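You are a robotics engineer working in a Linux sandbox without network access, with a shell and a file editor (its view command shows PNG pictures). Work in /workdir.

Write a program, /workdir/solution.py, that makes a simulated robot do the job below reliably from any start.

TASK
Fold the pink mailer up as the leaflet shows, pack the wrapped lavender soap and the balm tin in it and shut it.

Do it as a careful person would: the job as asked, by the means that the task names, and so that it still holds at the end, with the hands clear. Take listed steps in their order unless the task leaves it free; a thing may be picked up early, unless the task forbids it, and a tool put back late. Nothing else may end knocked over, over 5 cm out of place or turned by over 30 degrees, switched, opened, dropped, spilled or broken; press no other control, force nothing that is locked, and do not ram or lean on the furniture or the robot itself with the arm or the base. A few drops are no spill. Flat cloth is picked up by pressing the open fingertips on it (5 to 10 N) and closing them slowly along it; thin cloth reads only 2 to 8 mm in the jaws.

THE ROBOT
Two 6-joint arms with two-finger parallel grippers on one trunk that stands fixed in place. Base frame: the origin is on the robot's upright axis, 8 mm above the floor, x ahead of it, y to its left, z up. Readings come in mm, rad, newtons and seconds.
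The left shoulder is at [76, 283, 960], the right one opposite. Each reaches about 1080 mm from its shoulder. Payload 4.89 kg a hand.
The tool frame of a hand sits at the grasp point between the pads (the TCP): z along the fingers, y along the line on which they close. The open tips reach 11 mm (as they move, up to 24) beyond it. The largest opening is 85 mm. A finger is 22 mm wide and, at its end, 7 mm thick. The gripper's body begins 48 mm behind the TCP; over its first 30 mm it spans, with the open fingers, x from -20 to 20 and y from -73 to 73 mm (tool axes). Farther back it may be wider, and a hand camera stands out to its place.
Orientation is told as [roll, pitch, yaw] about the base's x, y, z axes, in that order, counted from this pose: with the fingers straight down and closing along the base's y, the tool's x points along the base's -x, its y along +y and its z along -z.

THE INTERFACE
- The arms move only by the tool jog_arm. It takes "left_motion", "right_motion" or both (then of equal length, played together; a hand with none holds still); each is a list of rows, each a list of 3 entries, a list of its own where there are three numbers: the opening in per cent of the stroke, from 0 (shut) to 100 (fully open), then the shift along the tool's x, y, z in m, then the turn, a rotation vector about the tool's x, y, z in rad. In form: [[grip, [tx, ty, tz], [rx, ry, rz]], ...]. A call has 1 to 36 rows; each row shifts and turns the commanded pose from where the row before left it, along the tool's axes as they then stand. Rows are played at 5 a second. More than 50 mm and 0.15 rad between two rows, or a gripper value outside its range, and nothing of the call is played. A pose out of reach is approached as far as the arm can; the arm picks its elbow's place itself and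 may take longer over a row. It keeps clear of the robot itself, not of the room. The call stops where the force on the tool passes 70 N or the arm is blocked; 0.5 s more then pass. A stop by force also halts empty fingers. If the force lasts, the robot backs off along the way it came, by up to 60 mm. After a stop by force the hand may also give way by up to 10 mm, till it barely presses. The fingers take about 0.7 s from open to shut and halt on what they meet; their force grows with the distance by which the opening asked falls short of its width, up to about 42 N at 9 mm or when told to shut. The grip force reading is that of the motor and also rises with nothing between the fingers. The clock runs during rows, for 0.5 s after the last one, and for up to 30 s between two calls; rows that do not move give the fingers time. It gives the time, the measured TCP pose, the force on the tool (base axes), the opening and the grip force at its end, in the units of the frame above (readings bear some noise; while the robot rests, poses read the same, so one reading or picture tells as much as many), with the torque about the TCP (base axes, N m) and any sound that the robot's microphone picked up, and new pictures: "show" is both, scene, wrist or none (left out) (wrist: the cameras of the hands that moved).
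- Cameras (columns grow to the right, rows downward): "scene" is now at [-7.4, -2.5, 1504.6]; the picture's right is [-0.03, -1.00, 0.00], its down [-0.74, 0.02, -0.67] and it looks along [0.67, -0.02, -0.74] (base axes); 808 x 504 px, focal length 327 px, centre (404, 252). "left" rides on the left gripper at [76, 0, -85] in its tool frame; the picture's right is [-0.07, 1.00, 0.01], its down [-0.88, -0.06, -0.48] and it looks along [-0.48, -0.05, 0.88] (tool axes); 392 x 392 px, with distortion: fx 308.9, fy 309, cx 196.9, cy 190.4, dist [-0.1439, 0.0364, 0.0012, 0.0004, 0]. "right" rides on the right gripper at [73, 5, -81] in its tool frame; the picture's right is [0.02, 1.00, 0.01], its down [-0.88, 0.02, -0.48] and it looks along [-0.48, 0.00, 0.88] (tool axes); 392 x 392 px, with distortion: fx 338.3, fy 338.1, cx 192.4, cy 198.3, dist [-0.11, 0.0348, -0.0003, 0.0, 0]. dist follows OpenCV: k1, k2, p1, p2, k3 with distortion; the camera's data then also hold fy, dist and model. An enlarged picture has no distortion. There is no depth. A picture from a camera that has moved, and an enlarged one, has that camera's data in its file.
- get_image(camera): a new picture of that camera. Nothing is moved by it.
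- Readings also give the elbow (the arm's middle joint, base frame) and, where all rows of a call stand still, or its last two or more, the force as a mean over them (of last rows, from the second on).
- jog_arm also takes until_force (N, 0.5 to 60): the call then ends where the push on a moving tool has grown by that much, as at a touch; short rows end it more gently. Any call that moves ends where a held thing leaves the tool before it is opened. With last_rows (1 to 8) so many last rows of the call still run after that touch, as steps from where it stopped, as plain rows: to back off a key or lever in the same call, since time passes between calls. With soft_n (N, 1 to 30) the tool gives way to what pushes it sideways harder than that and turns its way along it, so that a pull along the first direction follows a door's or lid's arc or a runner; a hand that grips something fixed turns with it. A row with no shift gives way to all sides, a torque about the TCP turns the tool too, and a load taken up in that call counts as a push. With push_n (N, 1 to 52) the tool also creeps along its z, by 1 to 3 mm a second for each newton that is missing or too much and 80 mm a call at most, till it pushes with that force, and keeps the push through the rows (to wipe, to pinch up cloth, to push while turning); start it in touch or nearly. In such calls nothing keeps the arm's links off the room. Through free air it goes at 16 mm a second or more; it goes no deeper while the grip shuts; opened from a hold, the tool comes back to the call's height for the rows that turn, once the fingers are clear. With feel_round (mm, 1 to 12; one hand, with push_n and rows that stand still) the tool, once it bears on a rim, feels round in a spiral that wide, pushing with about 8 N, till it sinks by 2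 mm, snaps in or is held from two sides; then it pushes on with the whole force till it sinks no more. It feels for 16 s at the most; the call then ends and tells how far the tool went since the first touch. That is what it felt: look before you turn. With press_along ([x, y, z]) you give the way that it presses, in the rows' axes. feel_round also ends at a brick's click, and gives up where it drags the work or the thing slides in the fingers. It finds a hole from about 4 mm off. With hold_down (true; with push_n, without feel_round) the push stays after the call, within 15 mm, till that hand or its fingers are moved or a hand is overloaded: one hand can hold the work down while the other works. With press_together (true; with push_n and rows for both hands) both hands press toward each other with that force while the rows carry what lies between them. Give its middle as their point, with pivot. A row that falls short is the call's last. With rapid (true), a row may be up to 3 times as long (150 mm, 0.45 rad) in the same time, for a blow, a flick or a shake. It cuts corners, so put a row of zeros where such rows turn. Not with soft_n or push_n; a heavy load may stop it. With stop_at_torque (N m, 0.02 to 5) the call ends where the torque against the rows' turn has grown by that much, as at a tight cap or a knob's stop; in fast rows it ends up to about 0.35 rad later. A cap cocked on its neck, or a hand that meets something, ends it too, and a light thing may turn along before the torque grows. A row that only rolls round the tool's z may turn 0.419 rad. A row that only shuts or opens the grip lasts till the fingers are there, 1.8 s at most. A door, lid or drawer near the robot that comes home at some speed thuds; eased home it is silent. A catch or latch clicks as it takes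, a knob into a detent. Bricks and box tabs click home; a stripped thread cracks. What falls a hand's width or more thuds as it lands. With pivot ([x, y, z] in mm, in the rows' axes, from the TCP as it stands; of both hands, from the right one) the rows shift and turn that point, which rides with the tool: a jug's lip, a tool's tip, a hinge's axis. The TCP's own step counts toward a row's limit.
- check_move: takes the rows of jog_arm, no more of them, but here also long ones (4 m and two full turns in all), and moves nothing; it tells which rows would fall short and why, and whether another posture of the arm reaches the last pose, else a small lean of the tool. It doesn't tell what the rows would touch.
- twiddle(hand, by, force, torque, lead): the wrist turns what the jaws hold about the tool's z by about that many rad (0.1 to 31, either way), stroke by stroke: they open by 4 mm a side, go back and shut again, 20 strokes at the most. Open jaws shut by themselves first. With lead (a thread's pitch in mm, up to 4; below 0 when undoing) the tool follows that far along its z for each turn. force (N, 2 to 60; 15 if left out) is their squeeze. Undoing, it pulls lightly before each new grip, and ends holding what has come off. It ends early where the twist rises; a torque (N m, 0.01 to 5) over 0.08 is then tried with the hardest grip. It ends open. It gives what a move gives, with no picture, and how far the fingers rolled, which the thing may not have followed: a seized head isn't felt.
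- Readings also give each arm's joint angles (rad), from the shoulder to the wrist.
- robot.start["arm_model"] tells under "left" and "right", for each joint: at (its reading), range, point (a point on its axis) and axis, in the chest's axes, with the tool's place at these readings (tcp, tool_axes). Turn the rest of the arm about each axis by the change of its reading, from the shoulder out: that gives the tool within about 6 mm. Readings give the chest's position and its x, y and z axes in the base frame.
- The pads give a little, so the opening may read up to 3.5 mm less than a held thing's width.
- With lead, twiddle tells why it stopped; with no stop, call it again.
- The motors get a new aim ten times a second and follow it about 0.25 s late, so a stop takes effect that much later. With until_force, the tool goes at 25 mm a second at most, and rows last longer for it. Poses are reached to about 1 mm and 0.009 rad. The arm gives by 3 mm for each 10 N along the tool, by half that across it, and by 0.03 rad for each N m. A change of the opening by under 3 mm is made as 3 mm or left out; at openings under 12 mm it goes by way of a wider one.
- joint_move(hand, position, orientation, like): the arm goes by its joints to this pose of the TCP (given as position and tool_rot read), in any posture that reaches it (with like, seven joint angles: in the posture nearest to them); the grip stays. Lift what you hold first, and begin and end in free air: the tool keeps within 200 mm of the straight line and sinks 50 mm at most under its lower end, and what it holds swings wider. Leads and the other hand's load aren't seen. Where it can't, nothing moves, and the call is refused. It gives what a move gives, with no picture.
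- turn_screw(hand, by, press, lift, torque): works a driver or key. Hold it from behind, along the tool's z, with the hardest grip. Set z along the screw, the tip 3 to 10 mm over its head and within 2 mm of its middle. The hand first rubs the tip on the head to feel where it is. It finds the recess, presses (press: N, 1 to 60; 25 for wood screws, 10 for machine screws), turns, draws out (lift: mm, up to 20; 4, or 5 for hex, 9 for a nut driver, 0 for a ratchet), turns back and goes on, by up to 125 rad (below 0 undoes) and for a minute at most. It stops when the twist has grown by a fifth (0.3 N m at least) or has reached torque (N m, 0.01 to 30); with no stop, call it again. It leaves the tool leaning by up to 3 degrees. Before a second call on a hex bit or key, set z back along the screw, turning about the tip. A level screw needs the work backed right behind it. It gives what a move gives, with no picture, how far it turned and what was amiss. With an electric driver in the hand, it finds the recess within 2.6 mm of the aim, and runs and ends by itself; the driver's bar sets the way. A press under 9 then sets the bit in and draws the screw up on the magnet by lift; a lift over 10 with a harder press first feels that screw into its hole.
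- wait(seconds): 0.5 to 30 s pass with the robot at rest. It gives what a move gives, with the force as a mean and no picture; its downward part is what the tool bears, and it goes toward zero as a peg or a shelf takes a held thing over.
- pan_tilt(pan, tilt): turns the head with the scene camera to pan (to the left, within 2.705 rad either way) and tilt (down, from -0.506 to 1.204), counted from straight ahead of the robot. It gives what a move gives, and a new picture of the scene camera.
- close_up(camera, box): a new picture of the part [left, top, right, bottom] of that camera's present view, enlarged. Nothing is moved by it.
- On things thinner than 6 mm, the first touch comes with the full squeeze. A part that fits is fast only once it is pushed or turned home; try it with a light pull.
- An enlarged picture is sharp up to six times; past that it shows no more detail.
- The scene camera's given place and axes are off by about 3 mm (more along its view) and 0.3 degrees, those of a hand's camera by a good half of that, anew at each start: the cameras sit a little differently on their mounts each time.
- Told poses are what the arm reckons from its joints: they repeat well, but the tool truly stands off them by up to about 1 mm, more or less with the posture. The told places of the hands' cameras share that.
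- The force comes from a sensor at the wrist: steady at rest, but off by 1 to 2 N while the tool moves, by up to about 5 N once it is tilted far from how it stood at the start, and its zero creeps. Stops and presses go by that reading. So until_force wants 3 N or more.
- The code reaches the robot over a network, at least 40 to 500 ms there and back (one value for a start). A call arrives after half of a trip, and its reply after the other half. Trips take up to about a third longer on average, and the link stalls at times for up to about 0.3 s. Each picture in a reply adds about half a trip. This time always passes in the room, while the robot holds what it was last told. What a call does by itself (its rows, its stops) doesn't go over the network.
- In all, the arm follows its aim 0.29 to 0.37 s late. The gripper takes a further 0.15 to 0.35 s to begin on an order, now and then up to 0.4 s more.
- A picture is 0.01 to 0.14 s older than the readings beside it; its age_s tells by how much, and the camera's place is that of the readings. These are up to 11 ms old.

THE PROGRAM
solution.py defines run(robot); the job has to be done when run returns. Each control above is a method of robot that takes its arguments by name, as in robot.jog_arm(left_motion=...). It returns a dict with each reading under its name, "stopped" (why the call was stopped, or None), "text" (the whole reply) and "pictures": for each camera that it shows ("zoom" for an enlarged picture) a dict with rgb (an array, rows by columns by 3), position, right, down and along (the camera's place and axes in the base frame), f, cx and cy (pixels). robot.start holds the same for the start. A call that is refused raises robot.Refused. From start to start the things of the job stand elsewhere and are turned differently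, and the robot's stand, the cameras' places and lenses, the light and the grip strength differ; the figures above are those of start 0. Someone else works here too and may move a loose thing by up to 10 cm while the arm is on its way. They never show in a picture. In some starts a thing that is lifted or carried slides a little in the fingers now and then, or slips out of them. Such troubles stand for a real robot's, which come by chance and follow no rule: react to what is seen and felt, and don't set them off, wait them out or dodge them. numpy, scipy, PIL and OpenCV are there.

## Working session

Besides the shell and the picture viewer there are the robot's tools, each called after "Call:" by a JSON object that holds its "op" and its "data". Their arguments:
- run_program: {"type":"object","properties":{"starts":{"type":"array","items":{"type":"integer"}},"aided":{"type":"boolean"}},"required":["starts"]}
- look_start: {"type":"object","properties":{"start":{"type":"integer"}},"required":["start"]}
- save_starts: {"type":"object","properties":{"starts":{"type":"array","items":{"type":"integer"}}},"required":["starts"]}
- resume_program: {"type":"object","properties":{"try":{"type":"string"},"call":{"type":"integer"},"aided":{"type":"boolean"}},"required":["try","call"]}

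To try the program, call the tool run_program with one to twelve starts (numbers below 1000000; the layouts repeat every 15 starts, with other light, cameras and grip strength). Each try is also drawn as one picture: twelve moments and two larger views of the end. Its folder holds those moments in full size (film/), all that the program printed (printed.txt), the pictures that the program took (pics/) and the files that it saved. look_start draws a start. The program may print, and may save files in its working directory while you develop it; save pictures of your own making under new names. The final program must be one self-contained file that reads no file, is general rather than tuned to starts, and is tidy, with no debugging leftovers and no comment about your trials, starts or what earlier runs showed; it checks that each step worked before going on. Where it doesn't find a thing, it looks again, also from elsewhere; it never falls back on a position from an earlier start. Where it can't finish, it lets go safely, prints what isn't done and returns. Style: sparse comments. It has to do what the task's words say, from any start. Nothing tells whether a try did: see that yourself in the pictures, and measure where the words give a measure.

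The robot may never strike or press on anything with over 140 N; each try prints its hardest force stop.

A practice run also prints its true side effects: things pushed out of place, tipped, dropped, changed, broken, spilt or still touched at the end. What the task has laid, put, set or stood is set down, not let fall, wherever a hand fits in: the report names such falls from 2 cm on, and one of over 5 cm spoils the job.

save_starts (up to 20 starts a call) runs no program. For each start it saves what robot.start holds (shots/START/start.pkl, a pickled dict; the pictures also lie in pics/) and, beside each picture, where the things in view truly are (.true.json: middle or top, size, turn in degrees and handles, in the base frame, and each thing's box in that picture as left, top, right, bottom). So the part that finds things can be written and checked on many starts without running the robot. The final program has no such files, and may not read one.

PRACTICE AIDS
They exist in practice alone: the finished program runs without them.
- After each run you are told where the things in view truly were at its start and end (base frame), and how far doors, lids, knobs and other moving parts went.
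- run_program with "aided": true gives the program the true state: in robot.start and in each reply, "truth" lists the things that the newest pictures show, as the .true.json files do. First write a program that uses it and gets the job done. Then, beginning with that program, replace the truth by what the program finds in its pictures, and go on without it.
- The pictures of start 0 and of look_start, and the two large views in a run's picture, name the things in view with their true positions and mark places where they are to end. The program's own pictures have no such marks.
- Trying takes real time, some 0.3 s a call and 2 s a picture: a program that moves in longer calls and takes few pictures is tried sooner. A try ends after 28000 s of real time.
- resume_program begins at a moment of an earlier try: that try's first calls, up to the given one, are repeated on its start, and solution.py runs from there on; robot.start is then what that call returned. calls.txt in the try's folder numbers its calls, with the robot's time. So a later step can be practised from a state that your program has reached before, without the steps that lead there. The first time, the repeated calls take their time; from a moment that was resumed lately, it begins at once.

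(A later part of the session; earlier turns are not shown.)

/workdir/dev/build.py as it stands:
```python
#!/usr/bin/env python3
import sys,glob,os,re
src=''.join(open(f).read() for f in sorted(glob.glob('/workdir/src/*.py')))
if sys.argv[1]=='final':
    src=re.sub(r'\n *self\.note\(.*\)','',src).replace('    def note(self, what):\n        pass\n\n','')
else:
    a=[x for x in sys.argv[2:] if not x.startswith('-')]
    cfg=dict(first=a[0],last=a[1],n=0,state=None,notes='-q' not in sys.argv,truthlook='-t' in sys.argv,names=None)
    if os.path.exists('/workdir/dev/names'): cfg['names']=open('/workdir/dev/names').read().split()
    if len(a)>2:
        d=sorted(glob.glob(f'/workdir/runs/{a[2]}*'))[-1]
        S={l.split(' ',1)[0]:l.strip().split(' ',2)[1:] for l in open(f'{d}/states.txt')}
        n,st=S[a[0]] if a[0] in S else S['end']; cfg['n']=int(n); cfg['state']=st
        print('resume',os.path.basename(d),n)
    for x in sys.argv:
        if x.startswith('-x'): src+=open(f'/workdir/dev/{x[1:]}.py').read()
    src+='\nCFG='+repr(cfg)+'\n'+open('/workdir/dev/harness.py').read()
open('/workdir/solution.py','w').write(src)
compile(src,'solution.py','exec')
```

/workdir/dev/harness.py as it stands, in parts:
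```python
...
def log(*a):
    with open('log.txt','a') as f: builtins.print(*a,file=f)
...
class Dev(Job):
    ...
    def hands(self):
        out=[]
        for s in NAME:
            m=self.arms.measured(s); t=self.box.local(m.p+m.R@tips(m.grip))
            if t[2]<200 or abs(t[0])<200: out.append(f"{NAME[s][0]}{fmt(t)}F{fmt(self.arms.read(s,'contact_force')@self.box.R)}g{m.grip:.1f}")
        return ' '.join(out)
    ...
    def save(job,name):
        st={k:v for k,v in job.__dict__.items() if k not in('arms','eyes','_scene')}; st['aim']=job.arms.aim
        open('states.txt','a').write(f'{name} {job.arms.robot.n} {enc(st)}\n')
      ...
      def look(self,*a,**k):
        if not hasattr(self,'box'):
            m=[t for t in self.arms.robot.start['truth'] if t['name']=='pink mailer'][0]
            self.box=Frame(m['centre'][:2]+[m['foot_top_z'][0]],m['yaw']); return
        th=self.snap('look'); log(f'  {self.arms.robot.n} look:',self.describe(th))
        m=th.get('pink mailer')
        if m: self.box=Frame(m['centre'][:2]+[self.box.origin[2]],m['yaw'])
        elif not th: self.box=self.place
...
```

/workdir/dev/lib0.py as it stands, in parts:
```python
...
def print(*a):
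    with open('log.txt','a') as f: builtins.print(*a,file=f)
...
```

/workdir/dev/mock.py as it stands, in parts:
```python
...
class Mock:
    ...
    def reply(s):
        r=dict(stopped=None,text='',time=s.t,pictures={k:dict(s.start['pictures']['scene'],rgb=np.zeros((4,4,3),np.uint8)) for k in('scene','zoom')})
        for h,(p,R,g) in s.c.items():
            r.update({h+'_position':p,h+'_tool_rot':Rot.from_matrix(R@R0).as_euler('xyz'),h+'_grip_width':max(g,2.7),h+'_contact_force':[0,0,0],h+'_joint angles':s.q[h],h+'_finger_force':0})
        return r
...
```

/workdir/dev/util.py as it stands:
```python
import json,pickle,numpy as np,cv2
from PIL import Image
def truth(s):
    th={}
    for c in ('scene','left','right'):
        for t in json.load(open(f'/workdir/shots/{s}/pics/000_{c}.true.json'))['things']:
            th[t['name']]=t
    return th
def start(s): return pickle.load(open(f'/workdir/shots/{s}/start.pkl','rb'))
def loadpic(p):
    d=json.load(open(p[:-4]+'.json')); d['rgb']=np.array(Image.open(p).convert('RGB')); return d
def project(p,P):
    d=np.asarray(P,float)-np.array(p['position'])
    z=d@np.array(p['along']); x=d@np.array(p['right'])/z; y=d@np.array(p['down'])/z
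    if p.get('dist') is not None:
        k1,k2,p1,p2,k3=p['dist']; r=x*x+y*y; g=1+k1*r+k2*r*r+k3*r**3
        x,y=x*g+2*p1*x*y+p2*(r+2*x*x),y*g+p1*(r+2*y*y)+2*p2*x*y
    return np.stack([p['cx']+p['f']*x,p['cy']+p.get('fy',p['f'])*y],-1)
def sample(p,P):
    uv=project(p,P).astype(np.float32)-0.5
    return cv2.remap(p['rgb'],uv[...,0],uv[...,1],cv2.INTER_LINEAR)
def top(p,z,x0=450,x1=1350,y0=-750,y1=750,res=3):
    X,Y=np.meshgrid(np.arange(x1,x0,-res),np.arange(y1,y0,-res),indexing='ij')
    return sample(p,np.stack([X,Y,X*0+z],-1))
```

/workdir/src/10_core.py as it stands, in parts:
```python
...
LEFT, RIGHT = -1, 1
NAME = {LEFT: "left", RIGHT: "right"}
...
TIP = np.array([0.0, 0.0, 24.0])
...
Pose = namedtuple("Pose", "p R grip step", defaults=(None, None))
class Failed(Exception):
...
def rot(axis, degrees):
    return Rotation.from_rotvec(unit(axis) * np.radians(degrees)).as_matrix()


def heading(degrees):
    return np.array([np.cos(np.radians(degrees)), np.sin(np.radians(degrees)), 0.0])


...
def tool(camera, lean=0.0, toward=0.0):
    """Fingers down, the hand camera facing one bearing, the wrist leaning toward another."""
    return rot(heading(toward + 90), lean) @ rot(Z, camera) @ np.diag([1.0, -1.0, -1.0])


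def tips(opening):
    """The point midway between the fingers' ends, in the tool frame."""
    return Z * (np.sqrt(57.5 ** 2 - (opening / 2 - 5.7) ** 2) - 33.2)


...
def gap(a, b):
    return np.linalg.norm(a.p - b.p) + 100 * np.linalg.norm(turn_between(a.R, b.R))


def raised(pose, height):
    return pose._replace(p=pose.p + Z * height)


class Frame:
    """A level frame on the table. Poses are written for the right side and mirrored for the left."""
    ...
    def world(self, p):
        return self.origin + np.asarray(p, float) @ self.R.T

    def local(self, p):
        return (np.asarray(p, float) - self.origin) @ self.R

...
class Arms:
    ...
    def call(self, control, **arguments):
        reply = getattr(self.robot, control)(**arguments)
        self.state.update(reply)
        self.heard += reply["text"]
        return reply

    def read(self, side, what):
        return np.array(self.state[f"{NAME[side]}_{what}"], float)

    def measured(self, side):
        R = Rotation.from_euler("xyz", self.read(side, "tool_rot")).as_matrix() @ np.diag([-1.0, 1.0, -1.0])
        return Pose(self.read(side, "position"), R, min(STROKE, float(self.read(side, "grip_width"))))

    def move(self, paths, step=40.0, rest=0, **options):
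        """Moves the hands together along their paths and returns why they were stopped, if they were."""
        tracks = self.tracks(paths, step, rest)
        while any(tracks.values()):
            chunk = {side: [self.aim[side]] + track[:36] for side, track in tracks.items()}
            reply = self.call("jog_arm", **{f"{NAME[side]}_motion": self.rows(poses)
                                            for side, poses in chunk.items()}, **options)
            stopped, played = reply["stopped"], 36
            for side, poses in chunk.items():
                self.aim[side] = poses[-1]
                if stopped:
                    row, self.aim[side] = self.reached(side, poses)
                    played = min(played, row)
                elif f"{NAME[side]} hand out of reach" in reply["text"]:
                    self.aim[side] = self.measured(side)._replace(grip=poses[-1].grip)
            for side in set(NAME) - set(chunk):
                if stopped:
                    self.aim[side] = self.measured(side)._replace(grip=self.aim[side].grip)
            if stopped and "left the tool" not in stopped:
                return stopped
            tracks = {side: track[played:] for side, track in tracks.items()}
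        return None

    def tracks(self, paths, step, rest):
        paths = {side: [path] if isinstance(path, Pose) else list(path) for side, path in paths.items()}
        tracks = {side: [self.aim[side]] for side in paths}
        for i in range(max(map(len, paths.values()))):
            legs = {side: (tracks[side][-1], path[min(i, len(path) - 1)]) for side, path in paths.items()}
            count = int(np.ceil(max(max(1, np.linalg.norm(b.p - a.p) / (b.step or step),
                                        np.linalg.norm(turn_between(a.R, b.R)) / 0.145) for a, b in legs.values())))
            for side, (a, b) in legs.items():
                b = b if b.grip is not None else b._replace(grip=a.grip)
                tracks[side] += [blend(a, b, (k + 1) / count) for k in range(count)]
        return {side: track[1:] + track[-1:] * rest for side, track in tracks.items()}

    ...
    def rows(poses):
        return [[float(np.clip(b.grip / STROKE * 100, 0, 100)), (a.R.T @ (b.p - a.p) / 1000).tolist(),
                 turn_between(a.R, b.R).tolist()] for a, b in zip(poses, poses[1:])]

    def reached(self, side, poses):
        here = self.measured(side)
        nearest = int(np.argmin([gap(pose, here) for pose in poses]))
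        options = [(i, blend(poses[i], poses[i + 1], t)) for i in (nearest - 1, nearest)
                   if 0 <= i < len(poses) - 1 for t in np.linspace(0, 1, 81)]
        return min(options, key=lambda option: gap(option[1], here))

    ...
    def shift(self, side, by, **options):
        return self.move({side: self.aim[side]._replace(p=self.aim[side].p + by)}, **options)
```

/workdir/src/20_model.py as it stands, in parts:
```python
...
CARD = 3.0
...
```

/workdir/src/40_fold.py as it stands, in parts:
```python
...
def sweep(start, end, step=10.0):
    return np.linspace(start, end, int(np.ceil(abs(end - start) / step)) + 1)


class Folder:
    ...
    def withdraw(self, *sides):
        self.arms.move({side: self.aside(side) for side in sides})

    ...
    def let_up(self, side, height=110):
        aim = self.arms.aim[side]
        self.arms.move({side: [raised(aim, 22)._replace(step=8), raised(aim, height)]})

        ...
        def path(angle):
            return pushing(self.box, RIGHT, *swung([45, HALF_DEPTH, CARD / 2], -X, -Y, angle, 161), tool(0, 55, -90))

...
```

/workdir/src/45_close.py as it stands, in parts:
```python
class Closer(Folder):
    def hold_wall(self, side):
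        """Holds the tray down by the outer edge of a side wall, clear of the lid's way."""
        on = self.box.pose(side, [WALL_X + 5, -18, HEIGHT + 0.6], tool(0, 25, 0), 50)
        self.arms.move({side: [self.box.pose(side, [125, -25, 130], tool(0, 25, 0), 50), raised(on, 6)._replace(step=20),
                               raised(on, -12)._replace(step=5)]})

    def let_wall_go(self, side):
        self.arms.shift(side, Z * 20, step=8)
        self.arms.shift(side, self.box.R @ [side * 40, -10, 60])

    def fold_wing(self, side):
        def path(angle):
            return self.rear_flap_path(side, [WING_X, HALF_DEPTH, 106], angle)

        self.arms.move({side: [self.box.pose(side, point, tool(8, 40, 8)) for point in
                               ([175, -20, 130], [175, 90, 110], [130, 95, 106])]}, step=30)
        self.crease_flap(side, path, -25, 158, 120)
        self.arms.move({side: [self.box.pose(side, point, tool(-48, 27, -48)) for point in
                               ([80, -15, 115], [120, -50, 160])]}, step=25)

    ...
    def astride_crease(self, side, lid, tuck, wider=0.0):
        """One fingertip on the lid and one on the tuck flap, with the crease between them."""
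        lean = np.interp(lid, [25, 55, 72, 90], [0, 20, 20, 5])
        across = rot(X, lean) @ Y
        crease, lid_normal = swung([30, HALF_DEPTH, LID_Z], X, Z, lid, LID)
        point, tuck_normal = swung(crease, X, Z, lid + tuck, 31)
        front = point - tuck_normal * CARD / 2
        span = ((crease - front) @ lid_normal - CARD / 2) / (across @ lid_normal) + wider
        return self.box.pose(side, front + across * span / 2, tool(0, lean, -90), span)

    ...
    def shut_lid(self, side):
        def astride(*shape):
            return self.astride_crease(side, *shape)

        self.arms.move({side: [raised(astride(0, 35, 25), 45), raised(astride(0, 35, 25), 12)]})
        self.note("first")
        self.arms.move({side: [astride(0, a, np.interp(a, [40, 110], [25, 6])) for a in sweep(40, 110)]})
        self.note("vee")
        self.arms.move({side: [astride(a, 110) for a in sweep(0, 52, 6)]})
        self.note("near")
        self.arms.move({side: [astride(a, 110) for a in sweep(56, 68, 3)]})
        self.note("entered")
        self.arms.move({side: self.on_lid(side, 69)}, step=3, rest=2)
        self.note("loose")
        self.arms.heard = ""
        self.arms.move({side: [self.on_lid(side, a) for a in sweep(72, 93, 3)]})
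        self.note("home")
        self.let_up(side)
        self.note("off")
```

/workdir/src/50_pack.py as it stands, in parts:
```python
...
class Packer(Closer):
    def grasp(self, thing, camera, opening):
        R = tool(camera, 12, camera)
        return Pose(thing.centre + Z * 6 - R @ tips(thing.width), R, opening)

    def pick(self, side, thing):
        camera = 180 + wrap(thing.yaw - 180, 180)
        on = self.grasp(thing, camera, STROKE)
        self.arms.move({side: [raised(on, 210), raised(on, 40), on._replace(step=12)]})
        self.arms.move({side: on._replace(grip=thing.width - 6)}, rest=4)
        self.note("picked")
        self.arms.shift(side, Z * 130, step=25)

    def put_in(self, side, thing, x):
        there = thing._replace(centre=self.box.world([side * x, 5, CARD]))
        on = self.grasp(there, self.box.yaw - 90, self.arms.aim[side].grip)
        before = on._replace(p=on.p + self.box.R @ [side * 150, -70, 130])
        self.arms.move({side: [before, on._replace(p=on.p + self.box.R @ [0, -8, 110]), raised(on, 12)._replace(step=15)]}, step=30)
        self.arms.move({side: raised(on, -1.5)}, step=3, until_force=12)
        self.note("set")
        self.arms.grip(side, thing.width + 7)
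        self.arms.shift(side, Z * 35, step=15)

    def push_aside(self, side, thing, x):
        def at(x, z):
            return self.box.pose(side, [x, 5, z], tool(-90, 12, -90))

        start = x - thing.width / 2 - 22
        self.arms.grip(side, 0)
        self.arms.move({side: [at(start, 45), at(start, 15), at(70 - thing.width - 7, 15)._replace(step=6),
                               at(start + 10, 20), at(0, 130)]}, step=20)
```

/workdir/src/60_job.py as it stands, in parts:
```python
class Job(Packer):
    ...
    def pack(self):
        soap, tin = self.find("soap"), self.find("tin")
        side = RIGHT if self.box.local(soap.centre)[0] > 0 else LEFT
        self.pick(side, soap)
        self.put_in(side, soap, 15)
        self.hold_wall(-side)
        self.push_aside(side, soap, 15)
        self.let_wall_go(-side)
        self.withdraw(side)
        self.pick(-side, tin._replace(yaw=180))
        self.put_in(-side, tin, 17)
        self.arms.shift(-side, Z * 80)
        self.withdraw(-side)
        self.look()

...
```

```bash
cd /workdir && python3 - <<'E'
p='/workdir/src/10_core.py'
s=open(p).read()
i=s.index('    def move(self'); j=s.index('    def tracks(self')
s=s[:i]+'''    def move(self, paths, step=40.0, rest=0, **options):
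        """Moves the hands together along their paths and returns why they were stopped, if they were."""
        tracks = self.tracks(paths, step, rest)
        idle = {side: self.aim[side] for side in NAME if side not in paths}
        while any(tracks.values()):
            stopped, played = self.play({side: track[:36] for side, track in tracks.items()}, options)
            if stopped and "left the tool" not in stopped and "was asked" not in stopped:
                raise Failed(f"a hand was stopped: {stopped}")
            for side, pose in idle.items():
                # Any stop also takes the pressure off a hand that only holds.
                if stopped and gap(pose, self.aim[side]) > 2:
                    self.play(self.tracks({side: pose}, 6.0, 0), {})
            if stopped and "was asked" in stopped:
                return stopped
            tracks = {side: track[played:] for side, track in tracks.items()}
        return None

    def play(self, tracks, options):
        chunk = {side: [self.aim[side]] + track for side, track in tracks.items()}
        reply = self.call("jog_arm", **{f"{NAME[side]}_motion": self.rows(poses) for side, poses in chunk.items()},
                          **options)
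        stopped, played = reply["stopped"], 36
        for side in NAME:
            if side in chunk:
                self.aim[side] = chunk[side][-1]
            if side in chunk and stopped:
                row, self.aim[side] = self.reached(side, chunk[side])
                played = min(played, row)
            if stopped and (side not in chunk or "was asked" not in stopped) \\
                    or f"{NAME[side]} hand out of reach" in reply["text"]:
                self.aim[side] = self.measured(side)._replace(grip=self.aim[side].grip)
        return stopped, played

'''+s[j:]
open(p,'w').write(s)
p='/workdir/src/45_close.py'
s=open(p).read()
s=s.replace('-25, 158, 120','-25, 160, 120').replace('lid + tuck, 31)','lid + tuck, np.interp(tuck, [60, 100], [31, 38]))')
s=s.replace('[40, 110], [25, 6])) for a in sweep(40, 110)','[40, 105], [25, 6])) for a in sweep(40, 105)').replace('astride(a, 110) for a in sweep(0, 52, 6)','astride(a, min(105 + a / 3, 119)) for a in sweep(0, 52, 6)').replace('astride(a, 110) for a in sweep(56, 68, 3)','astride(a, 119) for a in sweep(56, 68, 3)')
open(p,'w').write(s)
p='/workdir/src/60_job.py'
s=open(p).read()
i=s.index('        side = RIGHT if self.box.local(soap'); j=s.index('        self.arms.shift(-side, Z * 80)')
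s=s[:i]+'''        side = RIGHT if self.box.local(tin.centre)[0] > 0 else LEFT
        self.pick(side, tin._replace(yaw=180))
        self.put_in(side, tin, 17)
        self.hold_wall(-side)
        self.push_aside(side, tin, 17)
        self.let_wall_go(-side)
        self.withdraw(side)
        self.pick(-side, soap)
        self.put_in(-side, soap, 5)
'''+s[j:]
open(p,'w').write(s)
p='/workdir/src/50_pack.py'
s=open(p).read()
s=s.replace("return Pose(thing.centre + Z * 6","return Pose(thing.centre + heading(camera) * (thing.length - thing.width) / 2 + Z * 6")
s=s.replace("thing, x):\n        there","thing, y):\n        there").replace("[side * x, 5, CARD]","[side * 17, y, CARD]").replace('thing.width + 7','thing.width + 6')
s=s.replace("def push_aside(self, side, thing, x):","def push_aside(self, side, thing, y):").replace("[x, 5, z]","[x, y, z]").replace("start = x -","start = 17 -")
open(p,'w').write(s)
p='/workdir/dev/mock.py'
s=open(p).read()
s=s.replace("text='',","text='time click click',")
open(p,'w').write(s)
E
grep -h "stopped" runs/*/log.txt | sed 's/^ *#[0-9]* //; s/row [0-9]*/row/' | sort | uniq -c | sort -rn | head; python3 dev/build.py dev lay shut -t -q && python3 dev/mock.py 13 | grep -v == ; python3 dev/build.py dev pack shut 028 -t
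```

```text
      7 stopped in row (left hand): the held thing left the tool; the commanded pose is now the measured one
      3 stopped in row (right hand): the held thing left the tool; the commanded pose is now the measured one
      1 touch l:(0.3,30.0,-10.3) e(0.3,-0.1,7.7) F(-0.1,-0.6,1.0) g85.1 stopped in row (left hand): touch 
      1 touch l:(-70.6,20.1,5.5) e(-0.5,0.2,15.6) F(1.0,-0.9,0.7) g43.3 stopped in row (left hand): touch 
      1 touch l:(-68.6,1.6,2.9) e(1.5,-3.1,12.9) F(1.4,-0.7,0.7) g59.7 stopped in row (left hand): touch 
      1 touch l:(-59.6,73.6,8.3) e(0.3,-1.3,13.3) F(1.0,-0.1,0.7) stopped in row (left hand): touch 
      1 touch l:(-20.6,30.1,7.9) e(-0.7,0.2,12.8) F(0.8,-0.7,1.3) stopped in row (left hand): touch 
      1 side8 table r:(50.4,-137.6,-0.7) e(0.4,0.3,6.9) F(-0.1,0.2,0.2) stopped in row (right hand): touch 
      1 side0 table r:(49.6,-138.3,-0.3) e(-0.5,-0.2,5.7) F(-0.4,0.1,0.4) stopped in row (right hand): touch 
      1 edge r:(50.4,-137.4,-0.5) e(0.5,-16.5,-0.1) F(0.1,0.3,-0.1) stopped in row (right hand): touch 
['play:132', 'roll_side:362'] {'hands(14, 7)': 17.37}
['play:132', 'roll_side:362'] {'hands(6, 14)': 17.37}
['play:132', 'push_aside:496'] {'hands(6, 8)': 17.39, 'hands(9, 14)': 19.28, 'hands(6, 1)': 14.37}
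resume 028_start13 170
```

Call:
{"op": "resume_program", "data": {"try": "028_start13", "call": 170, "aided": true}}

```text
start 13: the program ran to its end; ended at 483 s after 83 calls; force stops 0; side effects: none; picture: runs/030_start13/film.png
truly, at the start (base frame, mm): pink mailer middle [741.0, 118.0, 735.0], turned -84.0 degrees; wrapped lavender soap middle [732.0, -189.0, 743.0], turned 122.0 degrees; pink mailer inside top [745.0, 118.0, 737.0], turned -84.0 degrees; balm tin middle [868.0, 316.0, 742.0], turned -11.0 degrees; pink mailer left inner wall middle [720.0, 311.0, 735.0], turned to 0.0 degrees (shut 90.0, open 0.0); pink mailer left wall top middle [724.0, 277.0, 735.0], turned to 0.0 degrees (shut 90.0, open 0.0); pink mailer left front ear middle [643.0, 223.0, 735.0], turned to -0.0 degrees (shut 90.0, open 0.0); pink mailer right front ear middle [667.0, -6.0, 735.0], turned to -0.0 degrees (shut 90.0, open 0.0); pink mailer left outer wall middle [728.0, 242.0, 735.0], turned to -0.0 degrees (shut 90.0, open 0.0); pink mailer right inner wall middle [762.0, -75.0, 735.0], turned to 0.0 degrees (shut 90.0, open 0.0); pink mailer right wall top middle [758.0, -41.0, 735.0], turned to 0.0 degrees (shut 90.0, open 0.0); pink mailer left back ear middle [815.0, 241.0, 735.0], turned to 0.0 degrees (shut 90.0, open 0.0); pink mailer right outer wall middle [754.0, -6.0, 735.0], turned to -0.0 degrees (shut 90.0, open 0.0); pink mailer front wall middle [654.0, 109.0, 735.0], turned to 0.0 degrees (shut 90.0, open 0.0); shoe spray can middle [763.0, -377.0, 811.0], turned 122.0 degrees; pink mailer left lid wing middle [904.0, 241.0, 735.0], turned to 0.0 degrees (shut 90.0, open 0.0)
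truly, at the end (base frame, mm): pink mailer middle [695.0, 91.0, 735.0], turned -90.0 degrees; wrapped lavender soap middle [699.0, 74.0, 746.0], turned 180.0 degrees; pink mailer inside top [699.0, 91.0, 737.0], turned -90.0 degrees; balm tin middle [715.0, 129.0, 745.0], turned -12.0 degrees; pink mailer left wall top middle [694.0, 181.0, 798.0], turned to 93.2 degrees (shut 90.0, open 0.0); pink mailer right wall top middle [696.0, 0.0, 798.0], turned to 89.1 degrees (shut 90.0, open 0.0); pink mailer right front ear middle [664.0, 0.0, 766.0], turned to 89.5 degrees (shut 90.0, open 0.0); pink mailer left outer wall middle [694.0, 184.0, 767.0], turned to 89.6 degrees (shut 90.0, open 0.0); pink mailer right outer wall middle [696.0, -3.0, 767.0], turned to 89.6 degrees (shut 90.0, open 0.0); pink mailer left lid wing middle [696.0, 173.0, 774.0], turned to 89.0 degrees (shut 90.0, open 0.0); pink mailer right lid wing middle [697.0, 8.0, 773.0], turned to 89.0 degrees (shut 90.0, open 0.0); pink mailer left inner wall middle [694.0, 177.0, 767.0], turned to 86.2 degrees (shut 90.0, open 0.0); pink mailer right inner wall middle [695.0, 4.0, 767.0], turned to 90.2 degrees (shut 90.0, open 0.0); shoe spray can middle [763.0, -377.0, 811.0], turned 122.0 degrees; pink mailer lid middle [696.0, 91.0, 797.0], turned to 91.5 degrees (shut 90.0, open 0.0); pink mailer front wall middle [638.0, 90.0, 767.0], turned to 89.8 degrees (shut 90.0, open 0.0)
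truly, parts that move: pink mailer left inner wall turns from 90 (shut) to 0 (open) degrees: 0 at the start, 0 to 86.2 on the way, 86.2 at the end; pink mailer left wall top turns from 90 (shut) to 0 (open) degrees: 0 at the start, 0 to 93.2 on the way, 93.2 at the end; pink mailer left front ear turns from 90 (shut) to 0 (open) degrees: -0 at the start, -0 to -0 on the way, -0 at the end; pink mailer right front ear turns from 90 (shut) to 0 (open) degrees: -0 at the start, -0 to 89.6 on the way, 89.5 at the end; pink mailer left outer wall turns from 90 (shut) to 0 (open) degrees: -0 at the start, -0 to 89.7 on the way, 89.6 at the end; pink mailer right inner wall turns from 90 (shut) to 0 (open) degrees: 0 at the start, 0 to 90.2 on the way, 90.2 at the end; pink mailer right wall top turns from 90 (shut) to 0 (open) degrees: 0 at the start, 0 to 89.2 on the way, 89.1 at the end; pink mailer left back ear turns from 90 (shut) to 0 (open) degrees: 0 at the start, 0 to 0 on the way, 0 at the end
```

```bash
cd /workdir && dev/l 's[0-9]*' '-9:'
```

```text
/workdir/runs/030_start13
== pack call 170 t=321 real=0
  174 picked: l(-227,174,6)F(-0,-0,1)g56.6 | m(0,0,-0) y0 t0 liw=86 lwt=93
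  179 set: l(-16,17,9)F(-0,-0,-0)g56.6 | m(0,0,-0) y0 t0 liw=86 lwt=93  tin(-16,19,11)79
  #186 stopped in row 3 (right hand): the held thing left the tool; the commanded pose is now the measured one
  191 picked: r(263,40,6)F(-0,-0,-1)g47.1 | m(0,0,-0) y0 t0 lwt=93  tin(-36,19,11)79
  195 set: r(16,-9,9)F(1,0,2)g47.1 | m(0,0,-0) y0 t0 liw=86 lwt=93 soap(16,4,12)-90  tin(-36,19,11)79
  201 look: m(0,0,-0) y0 t0 liw=86 lwt=93 soap(16,4,12)-90  tin(-38,20,11)78
== wings call 202 t=387 real=83
  206 flap: l(-47,29,107)F(-0,-2,-1)g0.0 r(98,-18,62)F(1,-2,23)g52.1 | m(0,0,-0) y0 t0 liw=86 llw=155 lwt=93 soap(16,4,12)-90  tin(-39,20,11)78
  209 wing: l(-120,-51,161)F(1,-0,-0)g0.0 r(98,-18,62)F(1,-2,24)g52.1 | m(0,0,-0) y0 t0 liw=86 llw=85 lwt=93 soap(16,4,12)-90  tin(-39,20,11)78
  #212 stopped in row 3 (right hand): the held thing left the tool; the commanded pose is now the measured one
  218 flap: l(-98,-16,62)F(0,-4,28)g51.7 r(48,29,105)F(2,-0,-0)g0.0 | m(0,2,0) y0 t0 liw=86 llw=85 lwt=93 rlw=152 soap(16,6,13)-90  tin(-39,22,12)78
  221 wing: l(-98,-16,62)F(1,-4,28)g51.7 r(119,-51,159)F(1,1,-0)g0.0 | m(-1,2,-0) y0 t0 liw=86 llw=85 lwt=93 rlw=83 soap(16,6,12)-90  tin(-39,22,11)78
== tuck call 223 t=437 real=191
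  225 pinched: l(-98,-16,62)F(1,-4,28)g51.7 r(39,55,191)F(2,2,1)g2.7 | m(-1,2,-0) y0 t0 liw=86 llw=85 lwt=93 rlw=83 soap(16,6,12)-90  tin(-39,22,11)78
  227 turned: l(-98,-16,62)F(2,-3,27)g51.7 r(39,38,175)F(4,3,3)g2.7 | m(0,3,-0) y0 t0 liw=86 llw=85 lwt=93 rlw=83 tf=86 soap(16,7,12)-90  tin(-39,23,11)78
  231 free: l(-98,-16,62)F(1,-4,27)g51.7 r(40,-5,228)F(2,3,0)g39.9 | m(-1,3,-0) y0 t0 liw=86 llw=85 lwt=93 rlw=83 tf=43 soap(16,7,12)-90  tin(-39,23,11)78
== shut call 233 t=454 real=227
  234 first: l(-98,-16,62)F(2,-4,28)g51.7 r(29,61,212)F(-0,-0,-0)g42.9 | m(-1,3,-0) y0 t0 liw=86 llw=85 lwt=93 rlw=83 tf=43 soap(16,7,12)-90  tin(-39,23,11)78
  236 vee: l(-98,-16,62)F(1,-4,27)g51.7 r(30,41,169)F(-1,-1,5)g45.6 | m(-1,3,-0) y0 t0 liw=86 llw=85 lwt=93 l=8 rlw=83 tf=92 soap(16,7,12)-90  tin(-39,23,11)78
  238 near: l(-98,-16,62)F(2,-3,27)g51.7 r(30,-19,102)F(1,-4,3)g42.6 | m(-1,3,-0) y0 t0 liw=86 llw=88 lwt=93 l=59 rlw=88 tf=111 soap(16,7,12)-90  tin(-39,23,11)78
  240 entered: l(-98,-16,62)F(1,-3,27)g51.7 r(30,-20,77)F(0,-4,1)g53.6 | m(-1,3,-0) y0 t0 liw=86 llw=89 lwt=93 l=75 rlw=89 tf=107 soap(16,7,12)-90  tin(-39,23,11)78
  242 loose: l(-98,-16,62)F(1,-3,27)g51.7 r(30,-47,85)F(1,1,-1)g59.3 | m(-1,3,-0) y0 t0 liw=86 llw=89 lwt=93 l=75 rlw=89 tf=100 soap(16,7,12)-90  tin(-39,23,11)78
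  244 home: l(-98,-16,62)F(1,-3,27)g51.7 r(30,-55,59)F(0,-1,2)g59.3 | m(-1,3,-0) y0 t0 liw=86 llw=89 lwt=93 l=92 rlw=89 tf=88 soap(16,7,12)-90  tin(-39,23,11)78
  246 off: l(-98,-16,62)F(1,-3,27)g51.7 r(29,-55,168)F(-0,0,-1)g59.3 | m(-1,3,-0) y0 t0 liw=86 llw=89 lwt=93 l=92 rlw=89 tf=88 soap(16,7,12)-90  tin(-39,23,11)78
  #248 stopped in row 3 (left hand): the held thing left the tool; the commanded pose is now the measured one
  252 look: m(-1,3,-0) y0 t0 liw=86 llw=89 lwt=93 l=92 rlw=89 soap(16,7,12)-90  tin(-39,23,11)78
== done t=483 real=284
```

View /tmp/s.png

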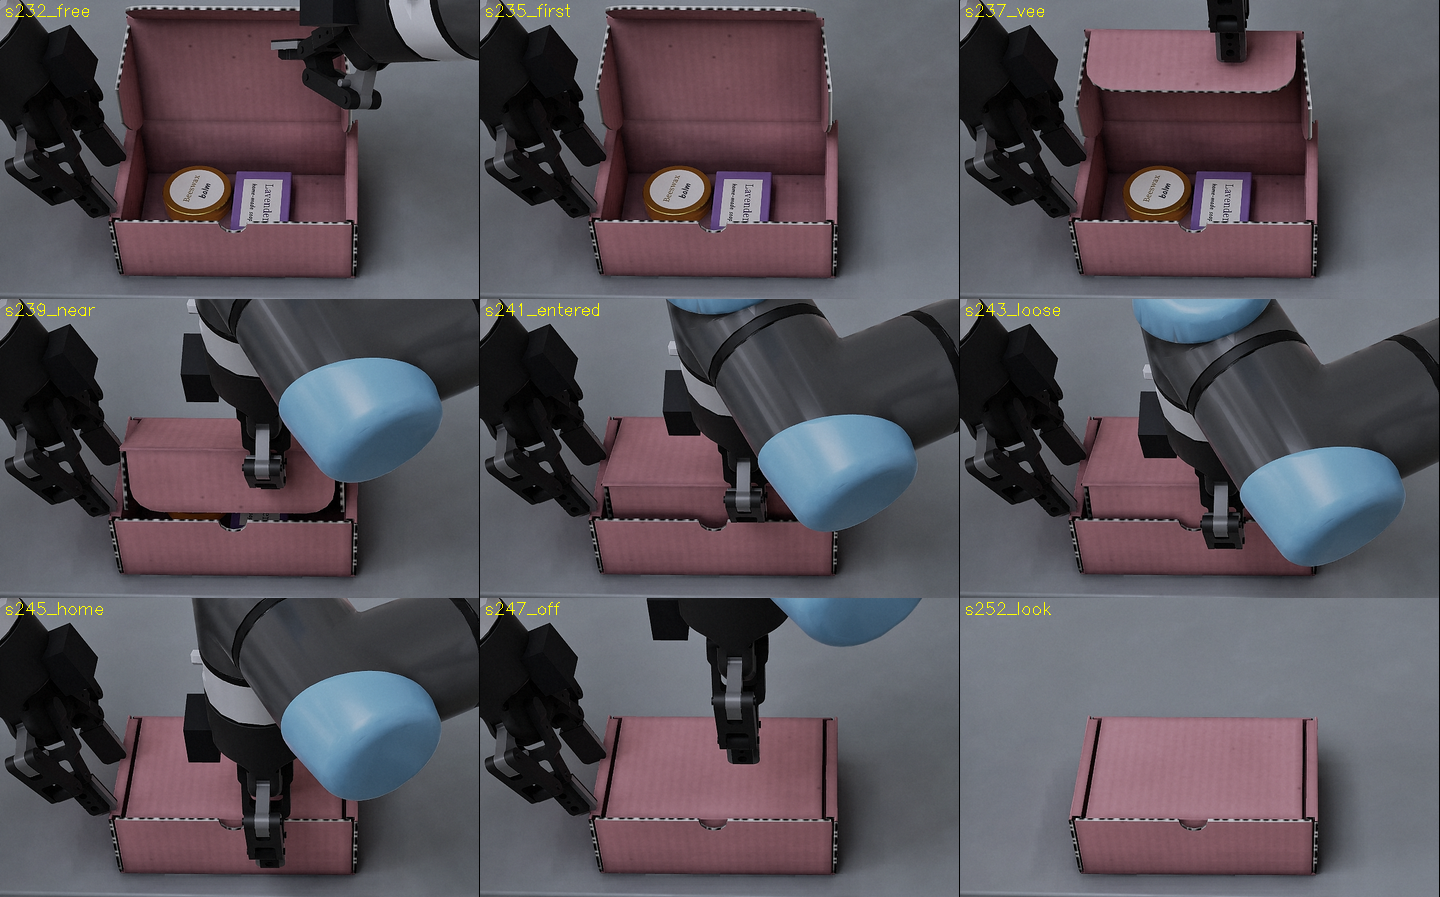

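```bash
cd /workdir
mkdir -p bak && cp -r src bak/src_030; python3 - <<'E'
import sys; sys.path.insert(0,'/workdir/dev')
import util,numpy as np
for s in range(15):
    th={}
    for k in (s,s+15,s+30):
        for n,t in util.truth(k).items(): th.setdefault(n,t)
    print(s,'; '.join(f"{n.split()[-1]}({t['centre'][0]:.0f},{t['centre'][1]:.0f},y{t.get('yaw',0):.0f}"+(f" {'x'.join('%.0f'%v for v in t['size'])}" if n.split()[-1] not in('mailer','soap','tin') else '')+')' for n,t in sorted(th.items()) if not n.startswith('pink mailer ') and 'centre' in t))
E
```

```text
0 tin(716,-222,y176); bottle(696,-408,y156 44x44x150); mailer(801,145,y147); tube(821,-373,y33 51x40x160); soap(742,341,y17)
1 tin(941,-371,y-143); mailer(761,19,y-135); soap(875,333,y-176)
2 tin(884,-280,y74); mailer(827,41,y30); soap(930,285,y39)
3 tin(683,-390,y176); tube(701,-565,y43 63x48x165); bottle(665,473,y71 44x44x150); mailer(751,-34,y-119); soap(718,286,y59)
4 tin(767,-295,y25); mailer(773,40,y-129); soap(978,254,y159)
5 tin(905,284,y108); jar(763,417,y-59 81x80x140); mailer(819,-48,y153); soap(808,-388,y39)
6 tin(718,-358,y-175); mailer(775,-53,y-125); roll(746,-593,y112 108x108x98); soap(802,195,y-179)
7 tin(770,277,y2); can(777,-514,y172 48x48x190); mailer(755,5,y-117); tube(712,481,y157 51x40x160); soap(760,-287,y-40)
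8 tin(909,-300,y-141); tube(849,-494,y-63 63x48x165); mailer(766,23,y-51); soap(806,481,y-15)
9 tin(711,-285,y-4); mailer(770,288,y-145); can(872,-247,y-104 52x52x155); soap(748,490,y106)
10 tin(801,-282,y-33); mailer(874,-4,y91); soap(951,375,y-110)
11 tin(892,-300,y137); mailer(729,-45,y-108); soap(897,231,y-105)
12 tin(904,-405,y15); mailer(781,-121,y-112); soap(1040,276,y-90)
13 tin(868,316,y-11); mailer(741,118,y-84); can(763,-377,y122 52x52x155); soap(732,-189,y122)
14 tin(976,-238,y168); bottle(759,487,y-94 44x44x150); mailer(755,26,y-126); bottle(642,490,y126 52x52x165); soap(664,301,y139)
```

```bash
cd /workdir && cat > dev/x1.py <<'E'
def _x(self):
    self.look(); self.view=[0,50,0]
    self.arms.move({RIGHT:Pose(np.array([560,-330,1030.]),tool(180),85)})
    def stroke(side,pt,turn,depth,shift=(0,0,0)):
        piv=self.box.world([0,48,0]); p=self.box.world([*pt,CARD])
        def at(t):
            R=tool(170+turn*(t-.5)); return Pose(piv+np.array(shift)*t+rot(Z,turn*t)@(p-piv)-R@tips(85)-Z*depth,R,85)
        self.arms.move({side:[raised(at(0),150),raised(at(0),depth+10),at(0)._replace(step=4)]})
        goal=Frame(piv+shift+rot(Z,turn)@(self.box.origin-piv),self.box.yaw+turn)
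        self.arms.move({side:[at(t) for t in np.linspace(0,1,14)]}); log(self.hands(),self.arms.read(side,'wrist_torque'))
        self.let_up(side); self.arms.move({side:Pose(np.array([560,400,1030.]),tool(180),85)})
        self.box=goal; self.look()
    stroke(LEFT,[0,48],60,6)
    stroke(LEFT,[175,0],-60,6)
    stroke(LEFT,[175,0],60,3)
    stroke(LEFT,[0,48],0,10,(-40,-60,0))
Job.x=_x
E
python3 dev/build.py dev x x -t -x1; python3 - <<'E'
import sys; sys.path.insert(0,'/workdir/dev')
import util,numpy as np,cv2
from PIL import Image
ims=[]
for s in (0,16,32,3,19,35,6,22,38,9,25,41,12,43,44):
    im=cv2.resize(util.start(s)['pictures']['scene']['rgb'][60:400],(520,219),interpolation=cv2.INTER_AREA); cv2.putText(im,str(s),(4,16),0,.6,(255,255,0),2); ims.append(im)
Image.fromarray(np.vstack([np.hstack(ims[i:i+3]) for i in range(0,15,3)])).save('/tmp/a.png')
E
```

```text
(no output)
```

Call:
{"op": "run_program", "data": {"starts": [0], "aided": true}}

```text
start 0: the program ran to its end; ended at 55 s after 25 calls; force stops 0; side effects: none; picture: runs/031_start0/film.png
truly, at the start (base frame, mm): pink mailer middle [801.0, 145.0, 734.0], turned 147.0 degrees; wrapped lavender soap middle [742.0, 341.0, 743.0], turned 17.0 degrees; pink mailer inside top [798.0, 141.0, 735.0], turned 147.0 degrees; balm tin middle [716.0, -222.0, 741.0], turned 176.0 degrees; pink mailer right inner wall middle [638.0, 250.0, 734.0], turned to 0.0 degrees (shut 90.0, open 0.0); pink mailer right wall top middle [666.0, 231.0, 734.0], turned to 0.0 degrees (shut 90.0, open 0.0); pink mailer right outer wall middle [696.0, 213.0, 734.0], turned to -0.0 degrees (shut 90.0, open 0.0); pink mailer right front ear middle [751.0, 280.0, 734.0], turned to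 -0.0 degrees (shut 90.0, open 0.0); pink mailer tuck flap middle [661.0, -71.0, 734.0], turned to -0.0 degrees (shut 90.0, open 0.0); hair tonic bottle middle [696.0, -408.0, 807.0], turned 156.0 degrees; pink mailer right back ear middle [657.0, 134.0, 734.0], turned to 0.0 degrees (shut 90.0, open 0.0); toothpaste tube middle [821.0, -373.0, 812.0], turned 33.0 degrees; pink mailer lid middle [706.0, -2.0, 734.0], turned to -0.0 degrees (shut 90.0, open 0.0); pink mailer right lid wing middle [617.0, 55.0, 734.0], turned to 0.0 degrees (shut 90.0, open 0.0); pink mailer left lid wing middle [794.0, -59.0, 734.0], turned to 0.0 degrees (shut 90.0, open 0.0); pink mailer front wall middle [848.0, 218.0, 734.0], turned to 0.0 degrees (shut 90.0, open 0.0)
truly, at the end (base frame, mm): pink mailer middle [777.0, 72.0, 734.0], turned 143.0 degrees; wrapped lavender soap middle [804.0, 391.0, 743.0], turned 59.0 degrees; pink mailer inside top [775.0, 69.0, 736.0], turned 143.0 degrees; balm tin middle [716.0, -222.0, 741.0], turned 176.0 degrees; hair tonic bottle middle [696.0, -408.0, 807.0], turned 156.0 degrees; toothpaste tube middle [821.0, -373.0, 812.0], turned 33.0 degrees; pink mailer tuck flap middle [621.0, -132.0, 734.0], turned to 0.0 degrees (shut 90.0, open 0.0); pink mailer right inner wall middle [623.0, 190.0, 734.0], turned to 0.0 degrees (shut 90.0, open 0.0); pink mailer right wall top middle [650.0, 169.0, 734.0], turned to -0.0 degrees (shut 90.0, open 0.0); pink mailer right front ear middle [738.0, 211.0, 734.0], turned to 0.0 degrees (shut 90.0, open 0.0); pink mailer right outer wall middle [678.0, 148.0, 734.0], turned to 0.0 degrees (shut 90.0, open 0.0); pink mailer left lid wing middle [755.0, -131.0, 734.0], turned to 0.0 degrees (shut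 90.0, open 0.0); pink mailer lid middle [671.0, -67.0, 734.0], turned to 0.0 degrees (shut 90.0, open 0.0); pink mailer right lid wing middle [587.0, -3.0, 734.0], turned to 0.0 degrees (shut 90.0, open 0.0); pink mailer right back ear middle [633.0, 73.0, 734.0], turned to 0.1 degrees (shut 90.0, open 0.0)
truly, parts that move: pink mailer right inner wall turns from 90 (shut) to 0 (open) degrees: 0 at the start, 0 to 0 on the way, 0 at the end; pink mailer right wall top turns from 90 (shut) to 0 (open) degrees: 0 at the start, 0 to 0.1 on the way, -0 at the end; pink mailer right outer wall turns from 90 (shut) to 0 (open) degrees: -0 at the start, -0 to -0 on the way, 0 at the end; pink mailer right front ear turns from 90 (shut) to 0 (open) degrees: -0 at the start, -0 to -0 on the way, 0 at the end; pink mailer tuck flap turns from 90 (shut) to 0 (open) degrees: -0 at the start, -0 to -0 on the way, 0 at the end; pink mailer right back ear turns from 90 (shut) to 0 (open) degrees: 0 at the start, 0 to 0.1 on the way, 0.1 at the end; pink mailer lid turns from 90 (shut) to 0 (open) degrees: -0 at the start, -0 to -0 on the way, 0 at the end; pink mailer right lid wing turns from 90 (shut) to 0 (open) degrees: 0 at the start, 0 to 0 on the way, 0 at the end
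```

```bash
cd /workdir && dev/l
```

```text
/workdir/runs/031_start0
== x call 0 t=0 real=0
l(-1,47,1)F(-0,-1,10)g85.0 r(-56,530,287)F(0,0,0)g85.0 [-0.06  0.06 -0.23]
  #4 stopped in row 4 (left hand): the held thing left the tool; the commanded pose is now the measured one
  8 look: m(-32,21,0) y-58 t0 
l(46,-126,2)F(3,0,10)g85.0 r(-45,524,288)F(0,-0,0)g85.0 [-0.5   0.4  -0.12]
  13 look: m(12,-32,0) y19 t0 
l(130,175,3)F(2,-3,6)g85.0 [-0.11  0.13  0.05]
  18 look: m(-7,19,1) y-25 t0 
l(-6,117,2)F(1,-7,16)g85.0 r(-71,515,287)F(-0,0,0)g85.0 [ 0.49  0.02 -0.09]
  #21 stopped in row 4 (left hand): the held thing left the tool; the commanded pose is now the measured one
  24 look: m(2,-9,0) y0 t0 
== done t=55 real=67
```

View /tmp/a.png

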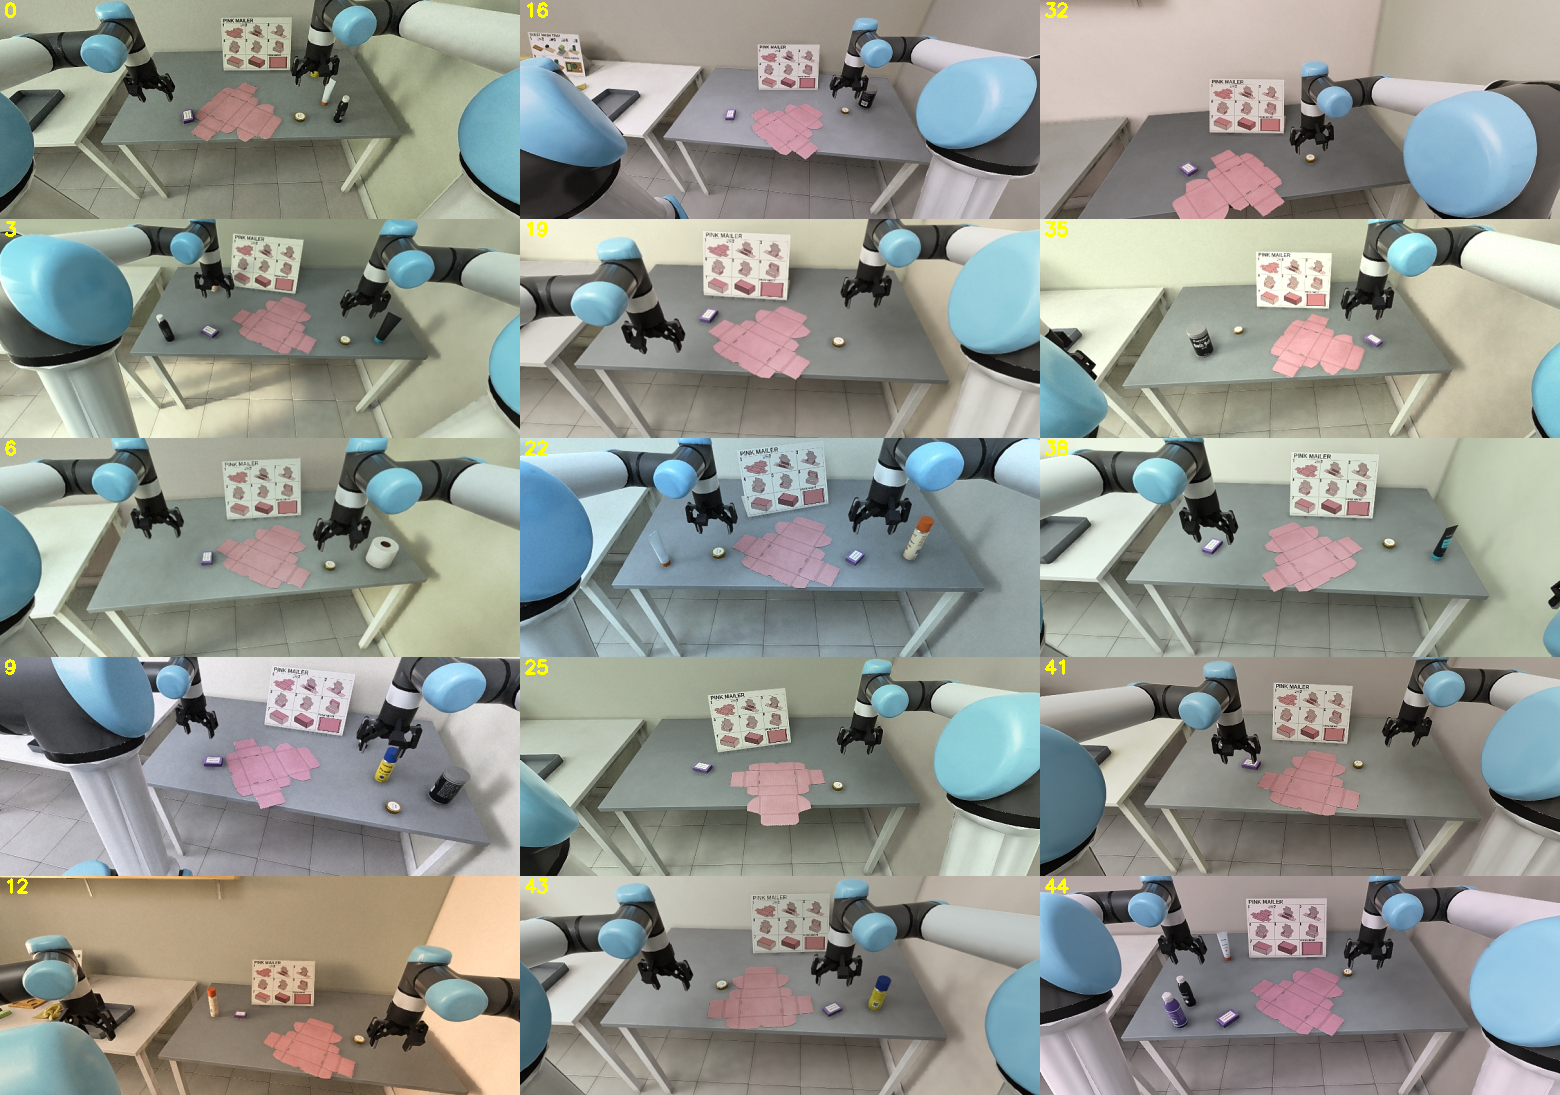

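```bash
cd /workdir
cat > dev/x1.py <<'E'
def _x(self):
    self.look(); self.view=[0,50,0]
    p=self.box.world([0,30,CARD]); side=LEFT if p[1]>0 else RIGHT
    R=tool(180); on=Pose(p-R@TIP,R,0); d=np.array([0,side*80.,0])
    self.arms.move({side:[raised(on,200),raised(on,10),raised(on,-7)._replace(step=5)]})
    self.arms.shift(side,-d,step=15); F=self.arms.read(side,'contact_force')
    self.arms.shift(side,Z*20,step=8)
    self.arms.shift(side,np.array([-200,-side*200,200]))
    self.box=Frame(self.box.origin-d,self.box.yaw); log(F,round(np.hypot(*F[:2])/F[2],2)); self.look()
Job.x=_x
E
python3 dev/build.py dev x x -t -x1
```

```text
(no output)
```

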